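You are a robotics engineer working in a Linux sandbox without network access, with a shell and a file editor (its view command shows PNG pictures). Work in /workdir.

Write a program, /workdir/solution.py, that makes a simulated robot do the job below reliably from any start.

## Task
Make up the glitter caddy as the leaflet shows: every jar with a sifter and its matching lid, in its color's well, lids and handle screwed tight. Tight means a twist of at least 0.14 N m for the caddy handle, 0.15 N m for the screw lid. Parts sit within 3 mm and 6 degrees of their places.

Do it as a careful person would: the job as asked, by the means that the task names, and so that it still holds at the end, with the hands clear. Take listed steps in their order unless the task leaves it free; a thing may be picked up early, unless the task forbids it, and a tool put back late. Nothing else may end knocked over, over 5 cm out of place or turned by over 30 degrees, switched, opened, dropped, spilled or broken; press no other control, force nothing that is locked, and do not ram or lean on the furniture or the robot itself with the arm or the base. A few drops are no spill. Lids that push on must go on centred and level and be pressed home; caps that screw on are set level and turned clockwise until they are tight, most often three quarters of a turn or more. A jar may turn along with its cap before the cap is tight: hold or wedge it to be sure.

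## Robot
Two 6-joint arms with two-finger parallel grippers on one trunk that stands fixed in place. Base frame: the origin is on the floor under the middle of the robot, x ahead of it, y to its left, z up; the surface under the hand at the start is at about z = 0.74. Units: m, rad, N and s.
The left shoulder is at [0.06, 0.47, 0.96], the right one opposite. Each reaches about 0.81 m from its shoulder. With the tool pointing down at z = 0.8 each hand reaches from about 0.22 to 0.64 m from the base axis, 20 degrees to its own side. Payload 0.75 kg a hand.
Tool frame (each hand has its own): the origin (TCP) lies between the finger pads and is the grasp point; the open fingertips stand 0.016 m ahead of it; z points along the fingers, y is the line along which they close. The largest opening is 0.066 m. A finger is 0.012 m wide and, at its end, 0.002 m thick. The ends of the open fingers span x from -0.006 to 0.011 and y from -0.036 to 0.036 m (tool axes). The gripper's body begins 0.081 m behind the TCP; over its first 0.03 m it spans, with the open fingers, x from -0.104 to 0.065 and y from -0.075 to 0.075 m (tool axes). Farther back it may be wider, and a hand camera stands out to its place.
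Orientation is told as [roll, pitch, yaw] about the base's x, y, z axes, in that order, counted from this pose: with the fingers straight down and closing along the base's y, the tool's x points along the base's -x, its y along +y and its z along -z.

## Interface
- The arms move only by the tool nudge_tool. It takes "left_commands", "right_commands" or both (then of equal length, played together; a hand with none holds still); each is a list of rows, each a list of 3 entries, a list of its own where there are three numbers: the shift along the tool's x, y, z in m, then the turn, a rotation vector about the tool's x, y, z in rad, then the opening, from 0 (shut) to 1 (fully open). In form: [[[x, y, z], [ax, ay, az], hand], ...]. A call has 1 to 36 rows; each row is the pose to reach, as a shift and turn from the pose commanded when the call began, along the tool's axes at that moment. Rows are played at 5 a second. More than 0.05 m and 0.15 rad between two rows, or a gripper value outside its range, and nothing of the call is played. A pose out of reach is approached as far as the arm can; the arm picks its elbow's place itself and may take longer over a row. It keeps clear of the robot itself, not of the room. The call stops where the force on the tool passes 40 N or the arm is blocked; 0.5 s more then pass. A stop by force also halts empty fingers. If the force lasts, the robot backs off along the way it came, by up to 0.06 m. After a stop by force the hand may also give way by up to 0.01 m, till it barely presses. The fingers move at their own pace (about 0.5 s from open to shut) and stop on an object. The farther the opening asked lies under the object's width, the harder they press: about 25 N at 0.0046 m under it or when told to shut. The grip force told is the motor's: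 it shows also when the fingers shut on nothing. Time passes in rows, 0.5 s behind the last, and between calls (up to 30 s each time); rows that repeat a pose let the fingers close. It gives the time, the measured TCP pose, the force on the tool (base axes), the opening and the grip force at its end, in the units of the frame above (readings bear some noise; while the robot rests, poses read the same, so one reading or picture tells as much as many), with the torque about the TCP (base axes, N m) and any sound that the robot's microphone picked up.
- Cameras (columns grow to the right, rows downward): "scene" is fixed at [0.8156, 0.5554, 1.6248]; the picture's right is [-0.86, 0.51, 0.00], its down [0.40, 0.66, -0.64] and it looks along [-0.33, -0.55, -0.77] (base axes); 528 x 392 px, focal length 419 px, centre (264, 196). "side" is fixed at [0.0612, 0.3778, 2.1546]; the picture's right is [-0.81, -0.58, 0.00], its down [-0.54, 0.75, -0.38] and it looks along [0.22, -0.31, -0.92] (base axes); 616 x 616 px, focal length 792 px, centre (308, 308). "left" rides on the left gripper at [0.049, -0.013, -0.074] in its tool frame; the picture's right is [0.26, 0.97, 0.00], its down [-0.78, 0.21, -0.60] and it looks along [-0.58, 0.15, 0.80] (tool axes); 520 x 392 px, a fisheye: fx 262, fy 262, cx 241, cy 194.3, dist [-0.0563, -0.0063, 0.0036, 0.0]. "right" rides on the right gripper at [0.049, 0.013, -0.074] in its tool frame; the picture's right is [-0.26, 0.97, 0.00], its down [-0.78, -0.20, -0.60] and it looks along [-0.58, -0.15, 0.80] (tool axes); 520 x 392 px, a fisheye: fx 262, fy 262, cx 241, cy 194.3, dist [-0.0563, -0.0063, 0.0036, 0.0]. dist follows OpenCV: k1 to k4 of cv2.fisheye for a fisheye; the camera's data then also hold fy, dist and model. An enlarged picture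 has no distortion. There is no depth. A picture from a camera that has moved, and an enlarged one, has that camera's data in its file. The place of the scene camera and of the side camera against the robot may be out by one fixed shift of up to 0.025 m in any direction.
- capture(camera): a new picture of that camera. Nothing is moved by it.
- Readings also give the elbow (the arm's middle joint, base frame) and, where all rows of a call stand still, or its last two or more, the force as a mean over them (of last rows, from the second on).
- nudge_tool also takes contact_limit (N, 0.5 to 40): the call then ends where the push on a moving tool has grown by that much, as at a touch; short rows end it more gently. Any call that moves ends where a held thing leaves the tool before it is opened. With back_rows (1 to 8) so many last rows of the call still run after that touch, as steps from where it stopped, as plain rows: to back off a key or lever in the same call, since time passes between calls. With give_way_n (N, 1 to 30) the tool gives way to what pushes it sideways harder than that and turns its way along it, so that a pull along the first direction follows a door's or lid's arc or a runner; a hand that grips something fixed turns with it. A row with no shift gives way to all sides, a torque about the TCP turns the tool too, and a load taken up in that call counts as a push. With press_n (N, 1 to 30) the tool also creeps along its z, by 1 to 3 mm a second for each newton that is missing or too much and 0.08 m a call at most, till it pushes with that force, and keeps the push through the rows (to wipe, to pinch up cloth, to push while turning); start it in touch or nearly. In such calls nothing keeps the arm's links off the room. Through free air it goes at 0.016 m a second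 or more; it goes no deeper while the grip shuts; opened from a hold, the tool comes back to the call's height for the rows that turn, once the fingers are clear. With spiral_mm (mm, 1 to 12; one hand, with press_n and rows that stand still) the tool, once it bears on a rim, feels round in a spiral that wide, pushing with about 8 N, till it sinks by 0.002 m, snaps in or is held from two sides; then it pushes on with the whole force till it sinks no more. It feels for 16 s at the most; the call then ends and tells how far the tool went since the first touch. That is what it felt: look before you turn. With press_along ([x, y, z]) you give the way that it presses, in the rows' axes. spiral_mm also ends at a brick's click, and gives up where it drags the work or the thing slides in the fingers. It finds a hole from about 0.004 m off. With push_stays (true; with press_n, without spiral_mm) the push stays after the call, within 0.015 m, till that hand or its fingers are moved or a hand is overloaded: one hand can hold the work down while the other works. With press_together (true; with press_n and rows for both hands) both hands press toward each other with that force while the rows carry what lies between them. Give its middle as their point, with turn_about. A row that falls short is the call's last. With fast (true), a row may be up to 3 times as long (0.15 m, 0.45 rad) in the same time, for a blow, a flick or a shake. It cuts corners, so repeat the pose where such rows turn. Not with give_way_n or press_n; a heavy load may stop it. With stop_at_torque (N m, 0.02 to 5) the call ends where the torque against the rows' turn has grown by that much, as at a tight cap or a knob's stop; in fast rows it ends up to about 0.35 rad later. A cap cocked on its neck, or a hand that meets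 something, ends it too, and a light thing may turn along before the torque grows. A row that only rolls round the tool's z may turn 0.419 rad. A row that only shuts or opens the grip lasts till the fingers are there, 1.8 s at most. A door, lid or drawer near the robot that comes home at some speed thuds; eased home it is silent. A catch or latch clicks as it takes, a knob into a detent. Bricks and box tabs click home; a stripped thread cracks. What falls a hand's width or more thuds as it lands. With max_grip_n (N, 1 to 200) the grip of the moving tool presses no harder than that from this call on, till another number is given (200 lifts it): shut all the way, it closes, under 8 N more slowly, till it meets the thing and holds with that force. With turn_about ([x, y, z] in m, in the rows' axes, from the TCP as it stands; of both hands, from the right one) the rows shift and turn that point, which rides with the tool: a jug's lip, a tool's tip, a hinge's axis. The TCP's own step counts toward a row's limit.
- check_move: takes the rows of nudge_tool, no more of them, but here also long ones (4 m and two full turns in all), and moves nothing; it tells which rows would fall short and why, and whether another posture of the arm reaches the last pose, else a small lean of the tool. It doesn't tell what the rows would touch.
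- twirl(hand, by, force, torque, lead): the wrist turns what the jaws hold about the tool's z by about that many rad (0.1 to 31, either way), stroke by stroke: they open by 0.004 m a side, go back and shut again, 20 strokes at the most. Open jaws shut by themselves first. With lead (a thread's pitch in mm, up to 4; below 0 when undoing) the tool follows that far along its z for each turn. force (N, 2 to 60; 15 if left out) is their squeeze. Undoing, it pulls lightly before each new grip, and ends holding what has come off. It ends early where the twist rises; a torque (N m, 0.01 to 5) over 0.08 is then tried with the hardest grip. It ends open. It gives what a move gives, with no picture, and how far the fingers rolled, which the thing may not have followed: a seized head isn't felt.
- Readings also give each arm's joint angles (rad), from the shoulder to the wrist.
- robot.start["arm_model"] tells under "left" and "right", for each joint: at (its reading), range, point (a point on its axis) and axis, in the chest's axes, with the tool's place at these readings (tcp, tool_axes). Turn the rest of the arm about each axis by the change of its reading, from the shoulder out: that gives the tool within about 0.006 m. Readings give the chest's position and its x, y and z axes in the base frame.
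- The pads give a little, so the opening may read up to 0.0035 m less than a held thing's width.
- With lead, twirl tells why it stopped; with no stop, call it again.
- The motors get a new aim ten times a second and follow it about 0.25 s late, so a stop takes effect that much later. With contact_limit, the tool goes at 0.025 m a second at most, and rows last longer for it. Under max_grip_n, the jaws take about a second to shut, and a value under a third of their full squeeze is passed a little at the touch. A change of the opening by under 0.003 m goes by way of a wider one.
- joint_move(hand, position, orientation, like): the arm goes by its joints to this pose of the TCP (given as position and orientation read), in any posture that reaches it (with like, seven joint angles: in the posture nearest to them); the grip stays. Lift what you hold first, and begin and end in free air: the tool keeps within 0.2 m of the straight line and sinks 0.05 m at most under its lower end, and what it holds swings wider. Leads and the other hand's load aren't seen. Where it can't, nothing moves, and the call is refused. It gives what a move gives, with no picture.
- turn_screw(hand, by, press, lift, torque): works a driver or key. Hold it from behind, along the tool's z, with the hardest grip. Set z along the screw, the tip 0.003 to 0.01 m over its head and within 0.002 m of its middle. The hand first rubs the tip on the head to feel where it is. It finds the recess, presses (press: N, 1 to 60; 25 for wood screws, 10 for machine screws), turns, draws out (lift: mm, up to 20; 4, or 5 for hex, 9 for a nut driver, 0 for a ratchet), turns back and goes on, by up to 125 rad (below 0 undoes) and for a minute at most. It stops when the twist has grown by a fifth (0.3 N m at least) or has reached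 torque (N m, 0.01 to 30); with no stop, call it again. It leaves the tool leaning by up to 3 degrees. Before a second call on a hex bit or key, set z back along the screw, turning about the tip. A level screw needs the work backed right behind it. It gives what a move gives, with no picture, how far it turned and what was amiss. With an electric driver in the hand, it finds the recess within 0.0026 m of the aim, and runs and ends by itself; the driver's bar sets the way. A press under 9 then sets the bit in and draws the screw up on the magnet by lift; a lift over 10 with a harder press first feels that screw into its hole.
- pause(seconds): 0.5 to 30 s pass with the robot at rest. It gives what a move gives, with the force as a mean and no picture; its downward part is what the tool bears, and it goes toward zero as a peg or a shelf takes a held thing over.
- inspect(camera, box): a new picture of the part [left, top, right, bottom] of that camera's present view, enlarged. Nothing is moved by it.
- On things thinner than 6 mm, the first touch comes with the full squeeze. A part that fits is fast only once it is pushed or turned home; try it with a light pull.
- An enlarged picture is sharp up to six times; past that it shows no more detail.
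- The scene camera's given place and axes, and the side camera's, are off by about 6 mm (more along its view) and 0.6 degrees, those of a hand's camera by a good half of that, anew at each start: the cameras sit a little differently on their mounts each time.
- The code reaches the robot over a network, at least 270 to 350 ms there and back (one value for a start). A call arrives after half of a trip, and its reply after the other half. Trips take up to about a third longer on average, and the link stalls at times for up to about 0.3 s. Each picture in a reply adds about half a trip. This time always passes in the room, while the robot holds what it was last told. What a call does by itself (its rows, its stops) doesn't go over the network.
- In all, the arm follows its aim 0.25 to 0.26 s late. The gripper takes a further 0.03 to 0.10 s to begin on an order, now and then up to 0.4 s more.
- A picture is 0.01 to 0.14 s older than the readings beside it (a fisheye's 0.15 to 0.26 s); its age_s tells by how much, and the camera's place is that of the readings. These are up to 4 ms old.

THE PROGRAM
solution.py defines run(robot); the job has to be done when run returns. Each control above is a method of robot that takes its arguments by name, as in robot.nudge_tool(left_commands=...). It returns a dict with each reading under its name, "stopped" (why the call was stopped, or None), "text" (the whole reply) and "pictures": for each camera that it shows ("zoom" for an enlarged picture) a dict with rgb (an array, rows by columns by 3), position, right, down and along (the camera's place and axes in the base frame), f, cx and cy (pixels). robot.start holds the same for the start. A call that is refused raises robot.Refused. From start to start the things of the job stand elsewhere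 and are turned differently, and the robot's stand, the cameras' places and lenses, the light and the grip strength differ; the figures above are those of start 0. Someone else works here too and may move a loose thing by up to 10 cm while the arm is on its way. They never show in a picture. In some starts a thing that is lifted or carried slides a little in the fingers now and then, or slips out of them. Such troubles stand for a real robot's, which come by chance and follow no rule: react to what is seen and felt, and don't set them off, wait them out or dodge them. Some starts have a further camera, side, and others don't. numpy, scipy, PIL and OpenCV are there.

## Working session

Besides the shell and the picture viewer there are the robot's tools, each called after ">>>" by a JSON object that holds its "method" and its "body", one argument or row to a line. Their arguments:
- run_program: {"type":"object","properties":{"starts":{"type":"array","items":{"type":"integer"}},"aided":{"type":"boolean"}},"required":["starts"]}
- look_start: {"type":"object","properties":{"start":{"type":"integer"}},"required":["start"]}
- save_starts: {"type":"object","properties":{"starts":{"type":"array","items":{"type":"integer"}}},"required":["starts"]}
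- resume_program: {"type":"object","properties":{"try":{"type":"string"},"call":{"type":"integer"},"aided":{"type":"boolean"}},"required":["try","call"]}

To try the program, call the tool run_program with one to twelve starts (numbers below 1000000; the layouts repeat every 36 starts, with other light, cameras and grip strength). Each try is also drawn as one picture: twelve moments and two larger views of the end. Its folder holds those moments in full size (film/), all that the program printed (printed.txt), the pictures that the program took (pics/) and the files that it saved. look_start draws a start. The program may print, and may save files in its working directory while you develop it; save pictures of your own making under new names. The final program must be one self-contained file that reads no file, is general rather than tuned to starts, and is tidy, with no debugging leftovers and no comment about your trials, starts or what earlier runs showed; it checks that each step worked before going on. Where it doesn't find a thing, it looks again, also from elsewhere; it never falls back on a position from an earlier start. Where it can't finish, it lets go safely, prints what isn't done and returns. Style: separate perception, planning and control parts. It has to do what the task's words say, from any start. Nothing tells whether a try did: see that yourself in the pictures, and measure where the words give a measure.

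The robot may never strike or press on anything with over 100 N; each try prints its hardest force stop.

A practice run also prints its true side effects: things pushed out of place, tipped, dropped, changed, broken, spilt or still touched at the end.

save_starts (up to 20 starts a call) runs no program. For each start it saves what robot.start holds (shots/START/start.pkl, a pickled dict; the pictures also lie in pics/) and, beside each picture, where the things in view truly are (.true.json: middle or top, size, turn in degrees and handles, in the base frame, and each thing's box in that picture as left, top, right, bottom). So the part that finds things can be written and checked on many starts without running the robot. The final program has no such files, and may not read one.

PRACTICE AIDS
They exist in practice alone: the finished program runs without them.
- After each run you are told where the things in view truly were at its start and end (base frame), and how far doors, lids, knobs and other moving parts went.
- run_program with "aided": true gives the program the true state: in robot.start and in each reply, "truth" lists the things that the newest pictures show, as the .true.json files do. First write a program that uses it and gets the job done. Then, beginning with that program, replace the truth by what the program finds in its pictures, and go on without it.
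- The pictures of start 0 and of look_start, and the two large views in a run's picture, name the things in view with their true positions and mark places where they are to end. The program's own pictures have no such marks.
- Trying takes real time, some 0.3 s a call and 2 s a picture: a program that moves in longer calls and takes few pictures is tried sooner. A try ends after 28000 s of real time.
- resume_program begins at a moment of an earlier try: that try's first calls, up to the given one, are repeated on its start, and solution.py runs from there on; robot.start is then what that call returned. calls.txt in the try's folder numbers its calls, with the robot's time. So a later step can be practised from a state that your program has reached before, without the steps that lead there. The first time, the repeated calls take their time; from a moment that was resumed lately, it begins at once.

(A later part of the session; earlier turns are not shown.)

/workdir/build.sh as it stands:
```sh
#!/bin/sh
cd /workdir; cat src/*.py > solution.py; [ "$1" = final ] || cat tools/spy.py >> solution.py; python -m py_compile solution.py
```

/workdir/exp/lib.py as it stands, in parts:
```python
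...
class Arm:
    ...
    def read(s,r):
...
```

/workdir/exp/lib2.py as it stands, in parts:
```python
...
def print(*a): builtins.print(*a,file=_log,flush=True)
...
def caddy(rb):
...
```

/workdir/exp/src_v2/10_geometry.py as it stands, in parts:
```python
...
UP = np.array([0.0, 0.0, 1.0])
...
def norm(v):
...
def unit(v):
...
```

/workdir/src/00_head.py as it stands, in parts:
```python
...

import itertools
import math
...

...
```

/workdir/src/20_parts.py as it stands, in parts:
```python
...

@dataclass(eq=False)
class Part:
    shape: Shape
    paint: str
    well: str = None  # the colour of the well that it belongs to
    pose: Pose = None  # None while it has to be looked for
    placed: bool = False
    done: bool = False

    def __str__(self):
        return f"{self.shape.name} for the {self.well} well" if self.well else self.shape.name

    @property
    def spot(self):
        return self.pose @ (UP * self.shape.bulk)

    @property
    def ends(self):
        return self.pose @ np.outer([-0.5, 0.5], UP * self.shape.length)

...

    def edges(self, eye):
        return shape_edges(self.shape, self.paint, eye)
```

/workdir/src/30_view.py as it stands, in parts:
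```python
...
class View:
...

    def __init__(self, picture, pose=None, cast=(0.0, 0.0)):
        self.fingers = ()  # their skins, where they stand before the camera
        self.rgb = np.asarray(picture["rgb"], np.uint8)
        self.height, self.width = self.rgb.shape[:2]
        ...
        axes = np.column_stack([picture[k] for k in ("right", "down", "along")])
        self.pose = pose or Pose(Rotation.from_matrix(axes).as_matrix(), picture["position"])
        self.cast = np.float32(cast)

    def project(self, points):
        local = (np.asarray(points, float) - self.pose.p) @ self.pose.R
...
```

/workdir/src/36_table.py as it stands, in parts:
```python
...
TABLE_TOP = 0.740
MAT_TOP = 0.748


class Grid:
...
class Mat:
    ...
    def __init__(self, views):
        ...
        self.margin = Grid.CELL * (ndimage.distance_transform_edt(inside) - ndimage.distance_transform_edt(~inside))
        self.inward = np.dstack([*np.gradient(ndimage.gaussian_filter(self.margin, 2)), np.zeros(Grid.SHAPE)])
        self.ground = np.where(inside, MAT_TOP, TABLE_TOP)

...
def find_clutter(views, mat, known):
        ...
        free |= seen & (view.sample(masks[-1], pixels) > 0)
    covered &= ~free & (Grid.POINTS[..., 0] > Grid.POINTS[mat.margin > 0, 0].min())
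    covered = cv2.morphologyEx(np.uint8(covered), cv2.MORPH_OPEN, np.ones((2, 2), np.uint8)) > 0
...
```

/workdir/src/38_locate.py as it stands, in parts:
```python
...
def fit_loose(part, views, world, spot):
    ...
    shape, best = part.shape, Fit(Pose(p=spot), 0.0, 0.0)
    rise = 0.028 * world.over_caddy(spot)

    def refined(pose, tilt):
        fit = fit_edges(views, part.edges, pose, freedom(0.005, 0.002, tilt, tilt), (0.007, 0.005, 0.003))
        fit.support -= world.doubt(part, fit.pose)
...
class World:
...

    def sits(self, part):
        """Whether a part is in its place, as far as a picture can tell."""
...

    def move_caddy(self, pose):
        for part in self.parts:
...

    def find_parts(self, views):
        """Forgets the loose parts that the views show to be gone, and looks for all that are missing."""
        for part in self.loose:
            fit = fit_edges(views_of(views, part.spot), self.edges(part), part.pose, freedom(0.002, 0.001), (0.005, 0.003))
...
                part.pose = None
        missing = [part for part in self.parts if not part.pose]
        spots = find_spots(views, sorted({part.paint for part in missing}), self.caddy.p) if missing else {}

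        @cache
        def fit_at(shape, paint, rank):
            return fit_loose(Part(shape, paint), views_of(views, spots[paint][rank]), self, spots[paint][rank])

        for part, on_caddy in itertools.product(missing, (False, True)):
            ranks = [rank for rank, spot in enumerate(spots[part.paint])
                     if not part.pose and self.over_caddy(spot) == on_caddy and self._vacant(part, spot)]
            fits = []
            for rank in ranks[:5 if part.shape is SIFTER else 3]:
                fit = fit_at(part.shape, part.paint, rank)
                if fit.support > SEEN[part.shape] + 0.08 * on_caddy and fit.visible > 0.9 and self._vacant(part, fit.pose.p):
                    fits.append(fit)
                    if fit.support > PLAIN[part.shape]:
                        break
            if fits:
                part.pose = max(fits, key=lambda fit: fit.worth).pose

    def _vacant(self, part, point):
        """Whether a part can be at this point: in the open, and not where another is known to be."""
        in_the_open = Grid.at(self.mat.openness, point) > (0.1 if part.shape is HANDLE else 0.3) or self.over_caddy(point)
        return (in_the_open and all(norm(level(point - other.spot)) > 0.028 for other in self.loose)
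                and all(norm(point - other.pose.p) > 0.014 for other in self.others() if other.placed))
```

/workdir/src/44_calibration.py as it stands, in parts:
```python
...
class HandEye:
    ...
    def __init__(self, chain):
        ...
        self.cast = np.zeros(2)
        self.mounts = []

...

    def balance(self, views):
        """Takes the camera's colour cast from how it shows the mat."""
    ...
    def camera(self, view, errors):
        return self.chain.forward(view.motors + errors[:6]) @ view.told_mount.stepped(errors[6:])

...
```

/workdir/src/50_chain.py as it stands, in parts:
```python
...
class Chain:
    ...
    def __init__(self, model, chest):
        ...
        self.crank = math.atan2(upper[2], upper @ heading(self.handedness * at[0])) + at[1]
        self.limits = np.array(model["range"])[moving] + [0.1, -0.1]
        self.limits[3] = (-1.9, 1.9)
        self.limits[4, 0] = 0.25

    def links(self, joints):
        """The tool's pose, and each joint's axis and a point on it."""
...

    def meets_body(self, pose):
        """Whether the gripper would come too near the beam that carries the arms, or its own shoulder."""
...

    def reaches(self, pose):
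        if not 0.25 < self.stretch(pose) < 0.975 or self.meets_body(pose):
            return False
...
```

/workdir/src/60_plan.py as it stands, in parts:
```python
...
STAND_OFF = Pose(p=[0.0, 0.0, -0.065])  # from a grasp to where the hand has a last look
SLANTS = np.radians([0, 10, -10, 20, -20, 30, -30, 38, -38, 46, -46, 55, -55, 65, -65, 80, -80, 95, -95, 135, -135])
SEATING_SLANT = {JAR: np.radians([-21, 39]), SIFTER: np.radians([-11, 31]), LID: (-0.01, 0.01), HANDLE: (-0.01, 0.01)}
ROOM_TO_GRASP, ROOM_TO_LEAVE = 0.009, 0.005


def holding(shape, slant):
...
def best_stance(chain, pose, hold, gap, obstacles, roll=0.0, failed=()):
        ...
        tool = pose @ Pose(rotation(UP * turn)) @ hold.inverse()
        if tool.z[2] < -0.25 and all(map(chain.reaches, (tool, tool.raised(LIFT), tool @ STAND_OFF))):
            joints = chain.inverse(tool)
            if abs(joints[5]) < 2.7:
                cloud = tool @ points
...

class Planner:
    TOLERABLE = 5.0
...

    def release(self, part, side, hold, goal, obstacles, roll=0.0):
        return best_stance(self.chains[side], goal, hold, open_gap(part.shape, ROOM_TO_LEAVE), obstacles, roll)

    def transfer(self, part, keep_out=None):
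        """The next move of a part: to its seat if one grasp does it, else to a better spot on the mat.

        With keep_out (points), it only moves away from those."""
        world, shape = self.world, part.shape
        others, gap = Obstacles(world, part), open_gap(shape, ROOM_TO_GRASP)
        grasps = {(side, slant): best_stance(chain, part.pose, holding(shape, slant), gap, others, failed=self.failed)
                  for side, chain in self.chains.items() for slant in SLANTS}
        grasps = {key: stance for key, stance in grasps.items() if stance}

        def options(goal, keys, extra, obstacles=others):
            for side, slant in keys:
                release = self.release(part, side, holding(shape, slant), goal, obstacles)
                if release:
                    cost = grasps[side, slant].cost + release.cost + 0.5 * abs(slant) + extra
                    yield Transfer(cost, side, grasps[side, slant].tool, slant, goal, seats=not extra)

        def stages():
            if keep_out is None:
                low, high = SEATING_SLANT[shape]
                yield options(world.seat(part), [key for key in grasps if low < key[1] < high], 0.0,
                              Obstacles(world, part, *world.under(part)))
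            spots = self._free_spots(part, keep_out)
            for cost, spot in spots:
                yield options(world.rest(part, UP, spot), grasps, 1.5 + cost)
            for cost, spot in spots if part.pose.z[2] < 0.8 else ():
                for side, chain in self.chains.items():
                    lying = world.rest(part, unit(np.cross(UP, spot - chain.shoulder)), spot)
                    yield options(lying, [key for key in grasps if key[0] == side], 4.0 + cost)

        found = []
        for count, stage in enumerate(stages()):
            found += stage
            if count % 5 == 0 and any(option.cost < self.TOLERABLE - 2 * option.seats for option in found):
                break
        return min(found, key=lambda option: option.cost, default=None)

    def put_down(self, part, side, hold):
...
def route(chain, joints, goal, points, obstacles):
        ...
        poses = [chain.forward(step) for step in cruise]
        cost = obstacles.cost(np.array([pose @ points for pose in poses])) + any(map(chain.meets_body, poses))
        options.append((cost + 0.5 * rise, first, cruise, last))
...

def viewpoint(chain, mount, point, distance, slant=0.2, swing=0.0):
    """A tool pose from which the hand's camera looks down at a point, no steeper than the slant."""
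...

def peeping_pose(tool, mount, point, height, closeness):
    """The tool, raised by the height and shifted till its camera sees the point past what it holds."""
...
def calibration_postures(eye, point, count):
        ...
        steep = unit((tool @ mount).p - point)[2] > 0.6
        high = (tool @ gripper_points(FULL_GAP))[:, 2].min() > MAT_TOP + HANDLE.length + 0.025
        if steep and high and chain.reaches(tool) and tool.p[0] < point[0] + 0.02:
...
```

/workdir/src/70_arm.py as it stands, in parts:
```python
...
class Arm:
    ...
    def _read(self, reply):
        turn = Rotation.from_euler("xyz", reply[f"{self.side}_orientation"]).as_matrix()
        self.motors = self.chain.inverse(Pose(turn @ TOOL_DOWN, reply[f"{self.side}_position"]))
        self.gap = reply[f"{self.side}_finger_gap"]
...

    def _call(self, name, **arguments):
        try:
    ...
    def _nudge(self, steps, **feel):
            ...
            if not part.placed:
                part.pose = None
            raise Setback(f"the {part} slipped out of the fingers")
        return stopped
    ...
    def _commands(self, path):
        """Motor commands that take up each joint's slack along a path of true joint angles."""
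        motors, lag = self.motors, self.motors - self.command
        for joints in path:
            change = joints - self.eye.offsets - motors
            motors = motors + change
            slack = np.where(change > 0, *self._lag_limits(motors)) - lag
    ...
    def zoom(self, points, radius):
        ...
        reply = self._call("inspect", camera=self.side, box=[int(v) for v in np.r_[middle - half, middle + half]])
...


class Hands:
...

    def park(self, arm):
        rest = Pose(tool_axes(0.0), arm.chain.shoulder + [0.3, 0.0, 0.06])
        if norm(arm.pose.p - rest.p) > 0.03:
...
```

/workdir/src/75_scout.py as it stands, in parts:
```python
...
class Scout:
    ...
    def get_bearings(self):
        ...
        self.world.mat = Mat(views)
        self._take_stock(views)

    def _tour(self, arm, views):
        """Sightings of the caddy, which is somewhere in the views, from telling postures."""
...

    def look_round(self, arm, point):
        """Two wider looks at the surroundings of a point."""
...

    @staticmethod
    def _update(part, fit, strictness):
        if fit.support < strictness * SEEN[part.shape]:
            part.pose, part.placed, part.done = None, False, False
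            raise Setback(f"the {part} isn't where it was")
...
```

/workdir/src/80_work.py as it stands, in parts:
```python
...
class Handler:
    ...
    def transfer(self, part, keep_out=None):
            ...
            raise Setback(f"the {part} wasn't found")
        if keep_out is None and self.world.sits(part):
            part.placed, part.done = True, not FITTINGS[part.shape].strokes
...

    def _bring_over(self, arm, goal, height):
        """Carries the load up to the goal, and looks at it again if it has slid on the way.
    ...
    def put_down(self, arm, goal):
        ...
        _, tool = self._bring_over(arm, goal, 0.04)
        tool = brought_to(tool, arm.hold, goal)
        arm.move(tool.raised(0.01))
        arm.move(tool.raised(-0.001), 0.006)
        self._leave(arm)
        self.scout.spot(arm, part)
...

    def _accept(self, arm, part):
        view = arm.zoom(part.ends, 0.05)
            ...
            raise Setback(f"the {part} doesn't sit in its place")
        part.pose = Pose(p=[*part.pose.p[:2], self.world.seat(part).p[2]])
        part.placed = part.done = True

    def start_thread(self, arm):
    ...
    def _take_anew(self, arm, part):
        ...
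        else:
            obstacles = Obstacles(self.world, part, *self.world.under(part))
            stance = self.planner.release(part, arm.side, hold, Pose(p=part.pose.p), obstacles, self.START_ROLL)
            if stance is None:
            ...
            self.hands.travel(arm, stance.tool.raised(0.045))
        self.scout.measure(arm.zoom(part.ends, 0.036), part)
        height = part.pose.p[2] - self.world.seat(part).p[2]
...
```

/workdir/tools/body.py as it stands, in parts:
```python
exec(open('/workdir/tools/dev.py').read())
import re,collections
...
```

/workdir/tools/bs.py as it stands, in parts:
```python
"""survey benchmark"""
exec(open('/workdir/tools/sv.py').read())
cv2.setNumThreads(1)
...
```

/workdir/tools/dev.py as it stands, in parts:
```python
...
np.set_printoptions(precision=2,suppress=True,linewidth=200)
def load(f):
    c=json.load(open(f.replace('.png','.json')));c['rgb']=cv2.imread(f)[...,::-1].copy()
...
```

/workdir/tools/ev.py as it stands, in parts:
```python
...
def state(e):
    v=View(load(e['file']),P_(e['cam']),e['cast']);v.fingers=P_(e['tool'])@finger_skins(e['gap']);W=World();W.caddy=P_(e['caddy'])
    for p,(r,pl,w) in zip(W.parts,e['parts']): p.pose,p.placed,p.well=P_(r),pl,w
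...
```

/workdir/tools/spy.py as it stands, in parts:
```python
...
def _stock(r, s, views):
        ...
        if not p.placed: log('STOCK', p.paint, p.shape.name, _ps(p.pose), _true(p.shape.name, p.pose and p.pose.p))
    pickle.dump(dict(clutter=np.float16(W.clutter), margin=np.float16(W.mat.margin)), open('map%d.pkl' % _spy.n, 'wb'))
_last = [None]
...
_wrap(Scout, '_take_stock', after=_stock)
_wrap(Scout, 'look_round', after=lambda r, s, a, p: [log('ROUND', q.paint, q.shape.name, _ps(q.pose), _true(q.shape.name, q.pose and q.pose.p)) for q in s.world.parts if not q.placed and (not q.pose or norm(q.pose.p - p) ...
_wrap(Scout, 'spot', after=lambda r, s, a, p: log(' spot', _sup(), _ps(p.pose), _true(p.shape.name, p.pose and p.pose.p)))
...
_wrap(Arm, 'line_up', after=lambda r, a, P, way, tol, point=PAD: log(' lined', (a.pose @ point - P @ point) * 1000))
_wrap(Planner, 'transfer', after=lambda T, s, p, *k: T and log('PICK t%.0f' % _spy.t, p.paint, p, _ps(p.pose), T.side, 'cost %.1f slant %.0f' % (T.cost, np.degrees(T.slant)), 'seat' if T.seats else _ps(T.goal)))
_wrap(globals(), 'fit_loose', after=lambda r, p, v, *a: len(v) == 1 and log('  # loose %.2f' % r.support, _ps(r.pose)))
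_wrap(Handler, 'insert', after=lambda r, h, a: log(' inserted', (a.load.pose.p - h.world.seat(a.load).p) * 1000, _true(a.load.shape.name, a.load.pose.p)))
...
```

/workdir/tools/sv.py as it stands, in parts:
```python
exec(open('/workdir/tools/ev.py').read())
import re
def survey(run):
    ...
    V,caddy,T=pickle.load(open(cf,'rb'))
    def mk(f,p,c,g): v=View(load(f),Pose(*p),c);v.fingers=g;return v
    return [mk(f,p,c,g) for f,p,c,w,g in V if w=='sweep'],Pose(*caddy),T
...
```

```bash
cd /workdir && cp -r src exp/src_v3
python - <<'EOF'
exec(open('tools/ed.py').read())
# ---- hand-eye
between('src/44_calibration.py','        self.mounts = []','    def balance','''        self.told = []  # the poses of tool and camera that the robot gave for each picture
        self.told_mount = None

    @property
    def offsets(self):
        return self.errors[:6]

    @property
    def mount(self):
        """The camera's pose in the tool's frame."""
        return self.told_mount.stepped(self.errors[6:])

    def view(self, picture, motors, gap):
        view = View(picture)
        view.eye, view.told, view.gap = self, view.pose, gap
        self.told.append((self.chain.forward(motors), view.told))
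        return self.corrected(view)

    def corrected(self, view):
        """A view with what is known of the errors now.

        The arm creeps after a reading, so its posture is taken from the place that is told for the camera."""
        terms = np.concatenate([np.c_[tool.R, np.eye(3)] for tool, _ in self.told] + [0.3 * np.eye(6)[3:]])
        reaches = np.concatenate([camera.p - tool.p for tool, camera in self.told] + [np.zeros(3)])
        place, misreading = np.split(np.linalg.lstsq(terms, reaches, rcond=None)[0], 2)
        self.told_mount = Pose(Rotation.from_matrix([tool.R.T @ camera.R for tool, camera in self.told]).mean().as_matrix(), place)
        view = view.recast(self.cast)
        view.motors = self.chain.inverse(view.told.shifted(-misreading) @ self.told_mount.inverse())
        view.pose = self.camera(view, self.errors)
        view.fingers = self.chain.forward(view.motors + self.offsets) @ finger_skins(view.gap)
        return view

''')
sub('src/44_calibration.py','@ view.told_mount.stepped(errors[6:])','@ self.told_mount.stepped(errors[6:])')
between('src/30_view.py','    def __init__(self, picture','        self.rgb','''    def __init__(self, picture):
''')
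between('src/30_view.py','        self.pose = pose or','    def project','''        self.pose = Pose(Rotation.from_matrix(axes).as_matrix(), picture["position"])
        self.cast = np.zeros(2)
        self.fingers = ()  # their skins

    def recast(self, cast):
        """A copy with this colour cast, without what has been worked out from the picture so far."""
        view = copy.copy(self)
        for name in ("levels", "ground", "blind"):
            vars(view).pop(name, None)
        view.cast = cast
        return view

''')
sub('src/00_head.py','import itertools','import copy\nimport itertools')
sub('src/70_arm.py','''        return self.eye.view(reply["pictures"]["zoom"], self.motors, self.gap)
''','''        view = self.eye.view(reply["pictures"]["zoom"], self.motors, self.gap)
        self._stand_at(view.motors)
        return view
''')
between('src/70_arm.py','        self.motors = self.chain.inverse(Pose(turn','    def _call','''        self._stand_at(self.chain.inverse(Pose(turn @ TOOL_DOWN, reply[f"{self.side}_position"])))
        self.gap = reply[f"{self.side}_finger_gap"]
        self.squeeze = reply[f"{self.side}_finger_force"]

    def _stand_at(self, motors):
        self.motors = motors
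        if self.load:
            self.load.pose = self.pose @ self.hold

''')
sub('src/70_arm.py','''                part.pose = None
''','''                part.lose()
''')
between('src/70_arm.py','        motors, lag = self.motors, self.motors - self.command','            motors = motors + change','''        motors, (least, most) = self.motors, self._lag_limits(self.motors)
        lag = np.clip(motors - self.command, least - 0.012, most + 0.012)  # any more is a push on something
        for joints in path:
            change = np.clip(joints - self.eye.offsets, *self.chain.ends.T) - motors
''')
# ---- chain
sub('src/50_chain.py','''        self.limits = np.array(model["range"])[moving] + [0.1, -0.1]
''','''        self.ends = np.array(model["range"])[moving] + [0.04, -0.04]
        self.limits = self.ends + [0.08, -0.08]
''')
sub('src/50_chain.py','''        self.limits[4, 0] = 0.25
''','''        self.limits[4, 0] = 0.25
        self.wall = -0.65  # the least y that the hand may go to
''')
between('src/50_chain.py','    def meets_body','    def reaches','''    def is_cramped(self, pose):
        """Whether the gripper would come too near the wall, the beam that carries the arms, or its own shoulder."""
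        x, y, z = (pose @ gripper_points(FULL_GAP) - self.shoulder).T
        beam = np.hypot(np.maximum(x - 0.115, 0), np.maximum(z + 0.14, 0)) < 0.018
        return bool(np.any(beam | ((np.hypot(x, y) < 0.08) & (z < 0.03)) | (y + self.shoulder[1] < self.wall)))

''')
sub('src/50_chain.py','self.meets_body(pose)','self.is_cramped(pose)')
sub('src/60_plan.py','chain.meets_body','chain.is_cramped')
sub('src/36_table.py','''        self.inward = np.dstack([*np.gradient(ndimage.gaussian_filter(self.margin, 2)), np.zeros(Grid.SHAPE)])
''','''        self.corner = Grid.POINTS[inside].min(axis=0)  # the near one on the right
''')
sub('src/36_table.py','Grid.POINTS[mat.margin > 0, 0].min()','mat.corner[0]')
sub('src/36_table.py','MAT_TOP = 0.748\n','MAT_TOP = 0.748\nTABLE_BORDER = 0.22  # how far the table runs on beyond the mat, up to the wall\n')
# ---- parts
sub('src/20_parts.py','''    done: bool = False
''','''    done: bool = False
    last_spot: np.ndarray = None
''')
sub('src/20_parts.py','''    def edges(self, eye):''','''    def lose(self):
        self.last_spot, self.pose, self.placed, self.done = self.spot, None, False, False

    def edges(self, eye):''')
# ---- locate
sub('src/38_locate.py','''    rise = 0.028 * world.over_caddy(spot)
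''','''    rise, covers = 0.028 * world.over_caddy(spot), world.covers(spot, part)
''')
sub('src/38_locate.py','fit = fit_edges(views, part.edges, pose, freedom(0.005','fit = fit_edges(views, unhidden(part.edges, pose, covers), pose, freedom(0.005')
between('src/38_locate.py','    def sits(self','    def move_caddy','''    def sits(self, part, slack=0.0):
        """Whether a part is in its place, or at most the slack above it, as far as a picture can tell."""
        miss = self.seat(part).inverse() @ part.pose
        return norm(miss.p[:2]) < 0.004 and miss.p[2] < slack + (0.006 if part.shape is JAR else 0.0028) and miss.z[2] > 0.994

    def is_perched(self, part):
        """Whether a part lies on the rim of its seat."""
        miss = self.seat(part).inverse() @ part.pose
        return norm(miss.p) < 0.013 and miss.z[2] > 0.8

    def is_awkward(self, part):
        """Whether it takes more than one picture to tell how a part lies."""
        return part.pose.z[2] < 0.995 or self.on_edge(part, part.pose) or self.over_caddy(part.pose.p)

''')
between('src/38_locate.py','    def find_parts',None,'''    def find_parts(self, views):
        """Forgets the loose parts that the views show to be gone, and looks for all that are missing."""
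        for part in self.loose:
            fit = fit_edges(views_of(views, part.spot), self.edges(part), part.pose, freedom(0.002, 0.001), (0.005, 0.003))
            if fit.visible > 0.8 and fit.support < 0.7 * SEEN[part.shape]:
                part.lose()
        missing = [part for part in self.parts if not part.pose]
        spots = find_spots(views, sorted({part.paint for part in missing}), self.caddy.p) if missing else {}

        @cache
        def fit_at(shape, paint, spot):
            return fit_loose(Part(shape, paint), views_of(views, np.array(spot)), self, np.array(spot))

        for part in missing:
            fits = []
            for spot in self._likely(part, spots[part.paint]):
                fit = fit_at(part.shape, part.paint, tuple(spot))
                if fit.support > SEEN[part.shape] and fit.visible > 0.9 and self._vacant(part, fit.pose.p):
                    fits.append(fit)
                    if fit.support > PLAIN[part.shape] and not self.over_caddy(spot):
                        break
            if fits:
                part.pose = max(fits, key=lambda fit: fit.worth).pose

    def _likely(self, part, spots):
        """The spots worth a closer look; on the caddy only for a part that has gone missing."""
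        spots = [spot for spot in spots if self._vacant(part, spot)]
        likely = [spot for spot in spots if not self.over_caddy(spot)][:5 if part.shape is SIFTER else 3]
        if part.last_spot is not None:
            likely += [part.last_spot, *[spot for spot in spots if self.over_caddy(spot)][:3]]
            likely += [self.caddy @ well_centre(part.well) + UP * 0.02] if part.well else []
        return likely

    def _vacant(self, part, point):
        """Whether a part can be at this point: on the open table or the caddy, and not where another is known to be."""
        in_the_open = (Grid.at(self.mat.openness, point) > (0.1 if part.shape is HANDLE else 0.3)
                       and Grid.at(self.mat.margin, point) > -TABLE_BORDER)
        return ((in_the_open or self.over_caddy(point))
                and all(norm(level(point - other.spot)) > 0.028 for other in self.loose)
                and all(norm(point - other.pose.p) > 0.014 for other in self.others() if other.placed))


''')
# ---- planner
between('src/60_plan.py','SLANTS =','SEATING_SLANT','''SLANTS = np.radians([0, *np.ravel(np.outer([10, 20, 30, 38, 46, 55, 65, 80, 95, 115, 134], [1, -1]))])
''')
sub('src/60_plan.py','ROOM_TO_GRASP, ROOM_TO_LEAVE = 0.009, 0.005\n','''ROOM_TO_GRASP, ROOM_TO_LEAVE = 0.009, 0.005
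MAKESHIFTS = ((ROOM_TO_GRASP, 0.0, 0.0), (0.004, 0.0, 0.8), (0.004, 0.004, 1.2), (0.004, 0.008, 1.8))  # room, rise, cost
''')
sub('src/60_plan.py','SIFTER: np.radians([-11, 31])','SIFTER: np.radians([-21, 21])')
sub('src/60_plan.py','tool.z[2] < -0.25 and','tool.z[2] < 0.1 and')
between('src/60_plan.py','@dataclass\nclass Transfer','class Planner','''@dataclass
class Grasp(Stance):
    side: str
    slant: float
    hold: Pose
    gap: float


@dataclass
class Transfer:
    """One arm takes a part at the grasp and brings it to the goal."""
    cost: float
    grasp: Grasp
    goal: Pose
    seats: bool


''')
between('src/60_plan.py','    def release(self','        found = []','''    def release(self, part, side, hold, goal, obstacles, roll=0.0):
        """How to hold a part at a goal. On the mat it may be let go from a little higher."""
        goal = goal if self.world.over_caddy(goal.p) else goal.raised(0.005)
        return best_stance(self.chains[side], goal, hold, open_gap(part.shape, ROOM_TO_LEAVE), obstacles, roll)

    def grasps(self, part, obstacles):
        """The best grasp for each arm and slant; with a narrower opening or higher up where there is little room."""
        for (side, chain), slant in itertools.product(self.chains.items(), SLANTS):
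            found = []
            for room, rise, cost in MAKESHIFTS:
                gap = open_gap(part.shape, room)
                stance = best_stance(chain, part.pose.raised(rise), holding(part.shape, slant), gap, obstacles, failed=self.failed)
                if stance:
                    found.append(Grasp(stance.cost + cost, stance.tool, side, slant, stance.tool.inverse() @ part.pose, gap))
                if not stance or stance.cost < 1.3:
                    break
            yield from sorted(found, key=lambda grasp: grasp.cost)[:1]

    def transfer(self, part, keep_out=None):
        """The next move of a part: to its seat if one grasp does it, else to a better spot on the mat.

        With keep_out (points), it only moves away from those."""
        world, others = self.world, Obstacles(self.world, part)
        grasps = list(self.grasps(part, others))

        def options(goal, chosen, extra, obstacles=others):
            for grasp in chosen:
                if release := self.release(part, grasp.side, grasp.hold, goal, obstacles):
                    yield Transfer(grasp.cost + release.cost + 0.5 * abs(grasp.slant) + extra, grasp, goal, seats=not extra)

        def stages():
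            if keep_out is None:
                low, high = SEATING_SLANT[part.shape]
                yield options(world.seat(part), [grasp for grasp in grasps if low < grasp.slant < high], 0.0,
                              Obstacles(world, part, *world.under(part)))
            spots = self._free_spots(part, keep_out)
            for cost, spot in spots:
                yield options(world.rest(part, UP, spot), grasps, 1.5 + cost)
            for cost, spot in spots if part.pose.z[2] < 0.8 else ():
                for side, chain in self.chains.items():
                    outward = unit(level(spot - chain.shoulder))
                    for axis in circle(4) @ rotation(-UP * bearing(outward)):
                        yield options(world.rest(part, axis, spot), [grasp for grasp in grasps if grasp.side == side],
                                      3.0 + cost + abs(axis @ outward) + 2 * (part.pose.z[2] > -0.3))

''')
between('src/60_plan.py','def viewpoint','def peeping_pose','''def is_high(tool):
    """Whether the gripper is above even the tallest part."""
    return (tool @ gripper_points(FULL_GAP))[:, 2].min() > MAT_TOP + HANDLE.length + 0.03


def viewpoint(chain, mount, point, distance, slant=0.2, swing=0.0):
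    """A tool pose from which the hand's camera looks down at a point, as nearly as asked as the arm allows."""
    aim = unit(mount.z + 1.2 * UP)
    changes = lattice(([0.05, 0, 0], -8, 20), ([0, 0.3, 0], -4, 4), ([0, 0, 0.03], -2, 4))
    for tilt, turn, farther in changes[np.argsort(np.linalg.norm(changes * [1, 0.7, 6], axis=1))]:
        R = tool_axes(bearing(point - chain.shoulder) + swing + turn, slant + tilt - angle_between(aim, UP))
        tool = Pose(R, point - R @ (mount.p + (distance + farther) * aim))
        if chain.reaches(tool) and is_high(tool):
            return tool
    return resting_pose(chain)


def resting_pose(chain):
    return Pose(tool_axes(0.0), chain.shoulder + [0.3, 0.0, 0.06])


''')
between('src/60_plan.py','        high = (tool @','            joints = chain.inverse(tool)\n            gains','''        if steep and is_high(tool) and chain.reaches(tool) and tool.p[0] < point[0] + 0.02:
''')
sub('src/70_arm.py','Pose(tool_axes(0.0), arm.chain.shoulder + [0.3, 0.0, 0.06])','resting_pose(arm.chain)')
sub('src/70_arm.py','''    def park(self, arm):''','''    def take_nearest(self, point):
        return self.take(min(SIDES, key=lambda side: norm(point - self.arms[side].chain.shoulder)))

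    def park(self, arm):''')
# ---- scout
sub('src/75_scout.py','''        self._take_stock(views)

''','''        for arm in self.hands.arms.values():
            arm.chain.wall = self.world.mat.corner[1] - TABLE_BORDER
        self._take_stock(views)

''')
between('src/75_scout.py','    def look_round','    @staticmethod','''    def look_round(self, arm, point, distance=0.3, radius=0.17):
        """Looks at the surroundings of a point from three sides."""
        self.world.find_parts([self.look(arm, point, distance, radius, slant, swing)
                               for slant, swing in ((0.55, 0.8), (0.05, 0.0), (0.55, -0.8))])

    def examine(self, part):
        """Finds out afresh how a part lies."""
        part.lose()
        self.look_round(self.hands.take_nearest(part.last_spot), part.last_spot, 0.24, 0.06 + 0.6 * part.shape.length)
        if not part.pose:
            raise Setback(f"the {part} isn't where it was")

    def spot(self, arm, part):
        """Makes sure from close by where a loose part is."""
        view = arm.zoom(part.ends, 0.04)
        fit = fit_near([view], self.world.edges(part), part.pose, freedom(0.003, 0.0015, 0.03, 0.03), around(0.008, 0.002))
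        self._update(part, fit, 0.9 if self.world.is_awkward(part) else 1.15)

''')
sub('src/75_scout.py','part.pose, part.placed, part.done = None, False, False','part.lose()')
# ---- work
between('src/80_work.py','        if keep_out is None and self.world.sits','    def _bring_over','''        if self.world.is_awkward(part):
            self.scout.examine(part)
        fitting = FITTINGS[part.shape]
        if keep_out is None and self.world.sits(part, fitting.rest):
            self._settle(part, done=not fitting.strokes)
        elif keep_out is None and part.shape is SIFTER and self.world.is_perched(part):
            self.square_up(part)
        elif plan := self.planner.transfer(part, keep_out):
            arm = self.pick(part, plan.grasp)
            if not plan.seats:
                self.put_down(arm, plan.goal)
            elif fitting.strokes:
                self.start_thread(arm)
            else:
                self.set_in(arm)
        else:
            raise Setback(f"the {part} is out of reach")

    def pick(self, part, grasp):
        """Looks at a part from close by, then grasps and lifts it."""
        arm = self.hands.take(grasp.side)
        arm.opening = 1.0
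        self.planner.failed.append(grasp.tool)
        self.hands.travel(arm, grasp.tool @ STAND_OFF @ Pose(p=[0.02 * (grasp.tool.z[2] < -0.95), 0, 0]))
        self.scout.spot(arm, part)
        self._close_on(arm, part.shape, brought_to(grasp.tool, grasp.hold, part.pose), grasp.gap)
        arm.load, arm.hold = part, centred(arm.pose.inverse() @ part.pose, part.shape)
        arm.move(arm.pose.raised(LIFT))
        self.planner.failed.clear()
        self.scout.check_hold(arm)
        return arm

    def _close_on(self, arm, shape, grasp, gap=None):
        if norm(arm.pose.p - grasp.p) > 0.03:
            arm.opening = (gap or open_gap(shape, ROOM_TO_GRASP)) / FULL_GAP
            arm.move(grasp.shifted(-0.037 * grasp.z))
        arm.line_up(grasp.shifted(-0.001 * grasp.z), grasp.z, 0.0012)
        arm.move(grasp, 0.01)
        arm.grip(0.0)
        if not arm.holds(shape):
            raise Setback(f"the fingers missed the {shape.name}")

''')
sub('src/80_work.py','''        tool = brought_to(tool, arm.hold, goal)
        arm.move(tool.raised(0.01))
        arm.move(tool.raised(-0.001), 0.006)
''','''        tool = brought_to(tool, arm.hold, goal)
        arm.move(tool.raised(0.012))
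        arm.move(tool.raised(max(-0.001, MAT_TOP - np.min((tool @ finger_skins(arm.gap))[..., 2]))), 0.006)
''')
sub('src/80_work.py','''    def _accept(self, arm, part):''','''    def square_up(self, part):
        """Pinches a perched sifter together with the jar's neck, from two sides, so that it drops in."""
        arm, seat = self.hands.take(SCREWING_SIDE), self.world.seat(part).raised(-0.005)
        for roll in (-0.8, 0.8):
            self._close_on(arm, part.shape, self._hover(arm, part, seat, roll), FULL_GAP)
            self._leave(arm)
        part.pose = self.world.seat(part)
        self._accept(arm, part)

    def _hover(self, arm, part, pose, roll):
        """Brings the empty hand over a part on the caddy; returns the tool's pose for a grasp from straight above."""
        obstacles = Obstacles(self.world, part, *self.world.under(part))
        stance = self.planner.release(part, arm.side, holding(part.shape, 0.0), pose, obstacles, roll)
        if stance is None:
            raise Setback(f"the {part} is out of reach")
        self.hands.travel(arm, stance.tool.raised(0.045))
        return stance.tool

    def _accept(self, arm, part):''')
sub('src/80_work.py','''        part.pose = Pose(p=[*part.pose.p[:2], self.world.seat(part).p[2]])
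        part.placed = part.done = True
''','''        self._settle(part, done=True)

    def _settle(self, part, done):
        part.placed, part.done = True, done
        if done:
            part.pose = Pose(p=[*part.pose.p[:2], self.world.seat(part).p[2]])
''')
between('src/80_work.py','''            obstacles = Obstacles(self.world, part, *self.world.under(part))
            stance = self.planner.release(part, arm.side, hold''','        self.scout.measure(arm.zoom','''            self._hover(arm, part, Pose(p=part.pose.p), self.START_ROLL)
''')
# ---- tools
sub('tools/dev.py','def load(f):','''_View=View
def view_(c,pose,cast=(0,0)): v=View(c).recast(np.array(cast));v.pose=pose;return v
def load(f):''')
sub('tools/ev.py',"View(load(e['file']),P_(e['cam']),e['cast'])","view_(load(e['file']),P_(e['cam']),e['cast'])")
sub('tools/sv.py',"v=View(load(f),Pose(*p),c)","v=view_(load(f),Pose(*p),c)")
sub('tools/spy.py',"T.side, 'cost %.1f slant %.0f' % (T.cost, np.degrees(T.slant))","T.grasp.side, 'cost %.1f/%.1f slant %.0f gap %.0f' % (T.grasp.cost, T.cost, np.degrees(T.grasp.slant), T.grasp.gap * 1000)")
sub('tools/spy.py',"after=lambda r, s, a, p: [log('ROUND'","after=lambda r, s, a, p, *k: [log('ROUND'")
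sub('tools/spy.py',"if not q.placed and (not q.pose or norm(q.pose.p - p) < .15)]","if not q.placed and (not q.pose or q.last_spot is not None and norm(q.pose.p - p) < .25)]")
sub('tools/spy.py',"len(v) == 1 and log('  # loose %.2f' % r.support","log('  # loose', p.paint, p.shape.name, '%.2f vis %.1f' % (r.support, r.visible)")
sub('tools/spy.py',"margin=np.float16(W.mat.margin)","margin=np.float16(W.mat.margin), openness=np.float16(W.mat.openness)")
EOF
python - <<'EOF'
import json,glob
for f in sorted(glob.glob('/workdir/runs/027_start72/pics/*_zoom.json'))[40:42]: print(open(f).read().replace('\n','').replace('  ','')[:400])
EOF
rm runs/*/survey.pkl; (python tools/bs.py 0 > /tmp/a0 2>&1 & python tools/bs.py 1 > /tmp/a1 2>&1; wait; cat /tmp/a0 /tmp/a1 | sed 's/np.float64//' | cut -c1-110 | paste - -; grep -c MISSING /tmp/a0 /tmp/a1)
```

```text
{"position": [0.315, 0.2845, 0.9245], "right": [0.2104, 0.9774, -0.0221], "down": [0.7818, -0.1546, 0.6041], "along": [0.587, -0.1444, -0.7967], "f": 697.2, "cx": 304.0, "cy": 398.6, "age_s": 0.209}
{"position": [0.3284, 0.2725, 0.9168], "right": [0.2107, 0.9775, -0.0127], "down": [0.7876, -0.1621, 0.5945], "along": [0.579, -0.1352, -0.804], "f": 308.5, "cx": 262.3, "cy": 245.8, "age_s": 0.207}
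025_start0 12 0.6	025_start0 7s 20 l0.81-0.82 j0.62-0.66 s0.62-0.71 h0.56-0.56 neg [((0.39), 'white', 'sifter')] blue lid e[-2. 
025_start4 12 0.5	025_start4 13s 22 l0.82-0.87 j0.56-0.65 s0.74-0.75 h0.50-0.50 neg [((0.48), 'blue', 'lid')] purple jar e[ 1. -
025_start6 12 0.6	025_start6 8s 20 l0.82-0.87 j0.44-0.62 s0.74-0.83 h0.67-0.67 neg [((0.45), 'green', 'lid')] gold jar e[-0.  0.
025_start11 12 0.4	025_start11 5s 16 l0.83-0.88 j0.65-0.74 s0.75-0.86 h0.65-0.65 neg [] blue jar e[-0.  1. -2.] tilt 7/0 s0.79
025_start14 12 0.7	025_start14 6s 18 l0.83-0.89 j0.60-0.75 s0.78-0.82 h0.69-0.69 neg [((0.59), 'green', 'lid')] blue jar e[ 1. -1
025_start16 12 0.9	025_start16 9s 20 l0.74-0.87 j0.54-0.68 s0.77-0.84 h0.64-0.64 neg [((0.47), 'gold', 'lid')] white sifter e[-0.
023_start2 12 0.7	023_start2 14s 23 l0.82-0.83 j0.53-0.67 s0.74-0.79 h0.54-0.54 neg [((0.54), 'blue', 'lid')] green jar e[-2.  0
023_start9 11 0.9	023_start9 5s 16 l0.81-0.85 j0.51-0.69 s0.78-0.81 h0.67-0.67 neg []
023_start18 11 0.7	023_start18 5s 17 l0.83-0.88 j0.63-0.67 s0.76-0.87 h0.62-0.62 neg [((0.52), 'blue', 'lid')]
025_start3 12 0.6	025_start3 10s 19 l0.68-0.86 j0.44-0.65 s0.74-0.81 h0.51-0.51 neg [((0.47), 'purple', 'lid')]
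025_start5 12 0.5	025_start5 7s 17 l0.80-0.87 j0.51-0.74 s0.75-0.81 h0.71-0.71 neg [] white sifter e[ 0.  0. -1.] tilt 16/27 s0.
025_start8 12 0.6	025_start8 5s 17 l0.78-0.84 j0.62-0.64 s0.73-0.82 h0.70-0.70 neg [((0.48), 'green', 'lid')] gold lid e[ 1.  1.
025_start12 12 0.7	025_start12 11s 22 l0.82-0.87 j0.52-0.66 s0.65-0.72 h0.58-0.58 neg [((0.39), 'white', 'sifter')] gold lid e[-0
025_start15 12 0.6	025_start15 8s 19 l0.84-0.87 j0.44-0.73 s0.81-0.81 h0.71-0.71 neg [((0.5), 'blue', 'lid')] white sifter e[0. 1
024_start1 12 0.8	024_start1 7s 16 l0.77-0.79 j0.54-0.63 s0.69-0.81 h0.59-0.59 neg [] white sifter e[ 0. -1. -1.] tilt 30/24 s0.
023_start7 12 0.5	023_start7 9s 22 l0.73-0.80 j0.60-0.65 s0.55-0.74 h0.68-0.68 neg [((0.49), 'gold', 'lid')] green lid e[-0.  1.
023_start10 12 0.6	023_start10 8s 19 l0.84-0.88 j0.55-0.75 s0.80-0.85 h0.57-0.57 neg [((0.45), 'pink', 'lid')] gold jar e[ 1.  0.
023_start23 12 0.4	023_start23 8s 19 l0.78-0.87 j0.59-0.69 s0.77-0.80 h0.59-0.59 neg [((0.48), 'green', 'lid')]
/tmp/a0:0
/tmp/a1:0
```

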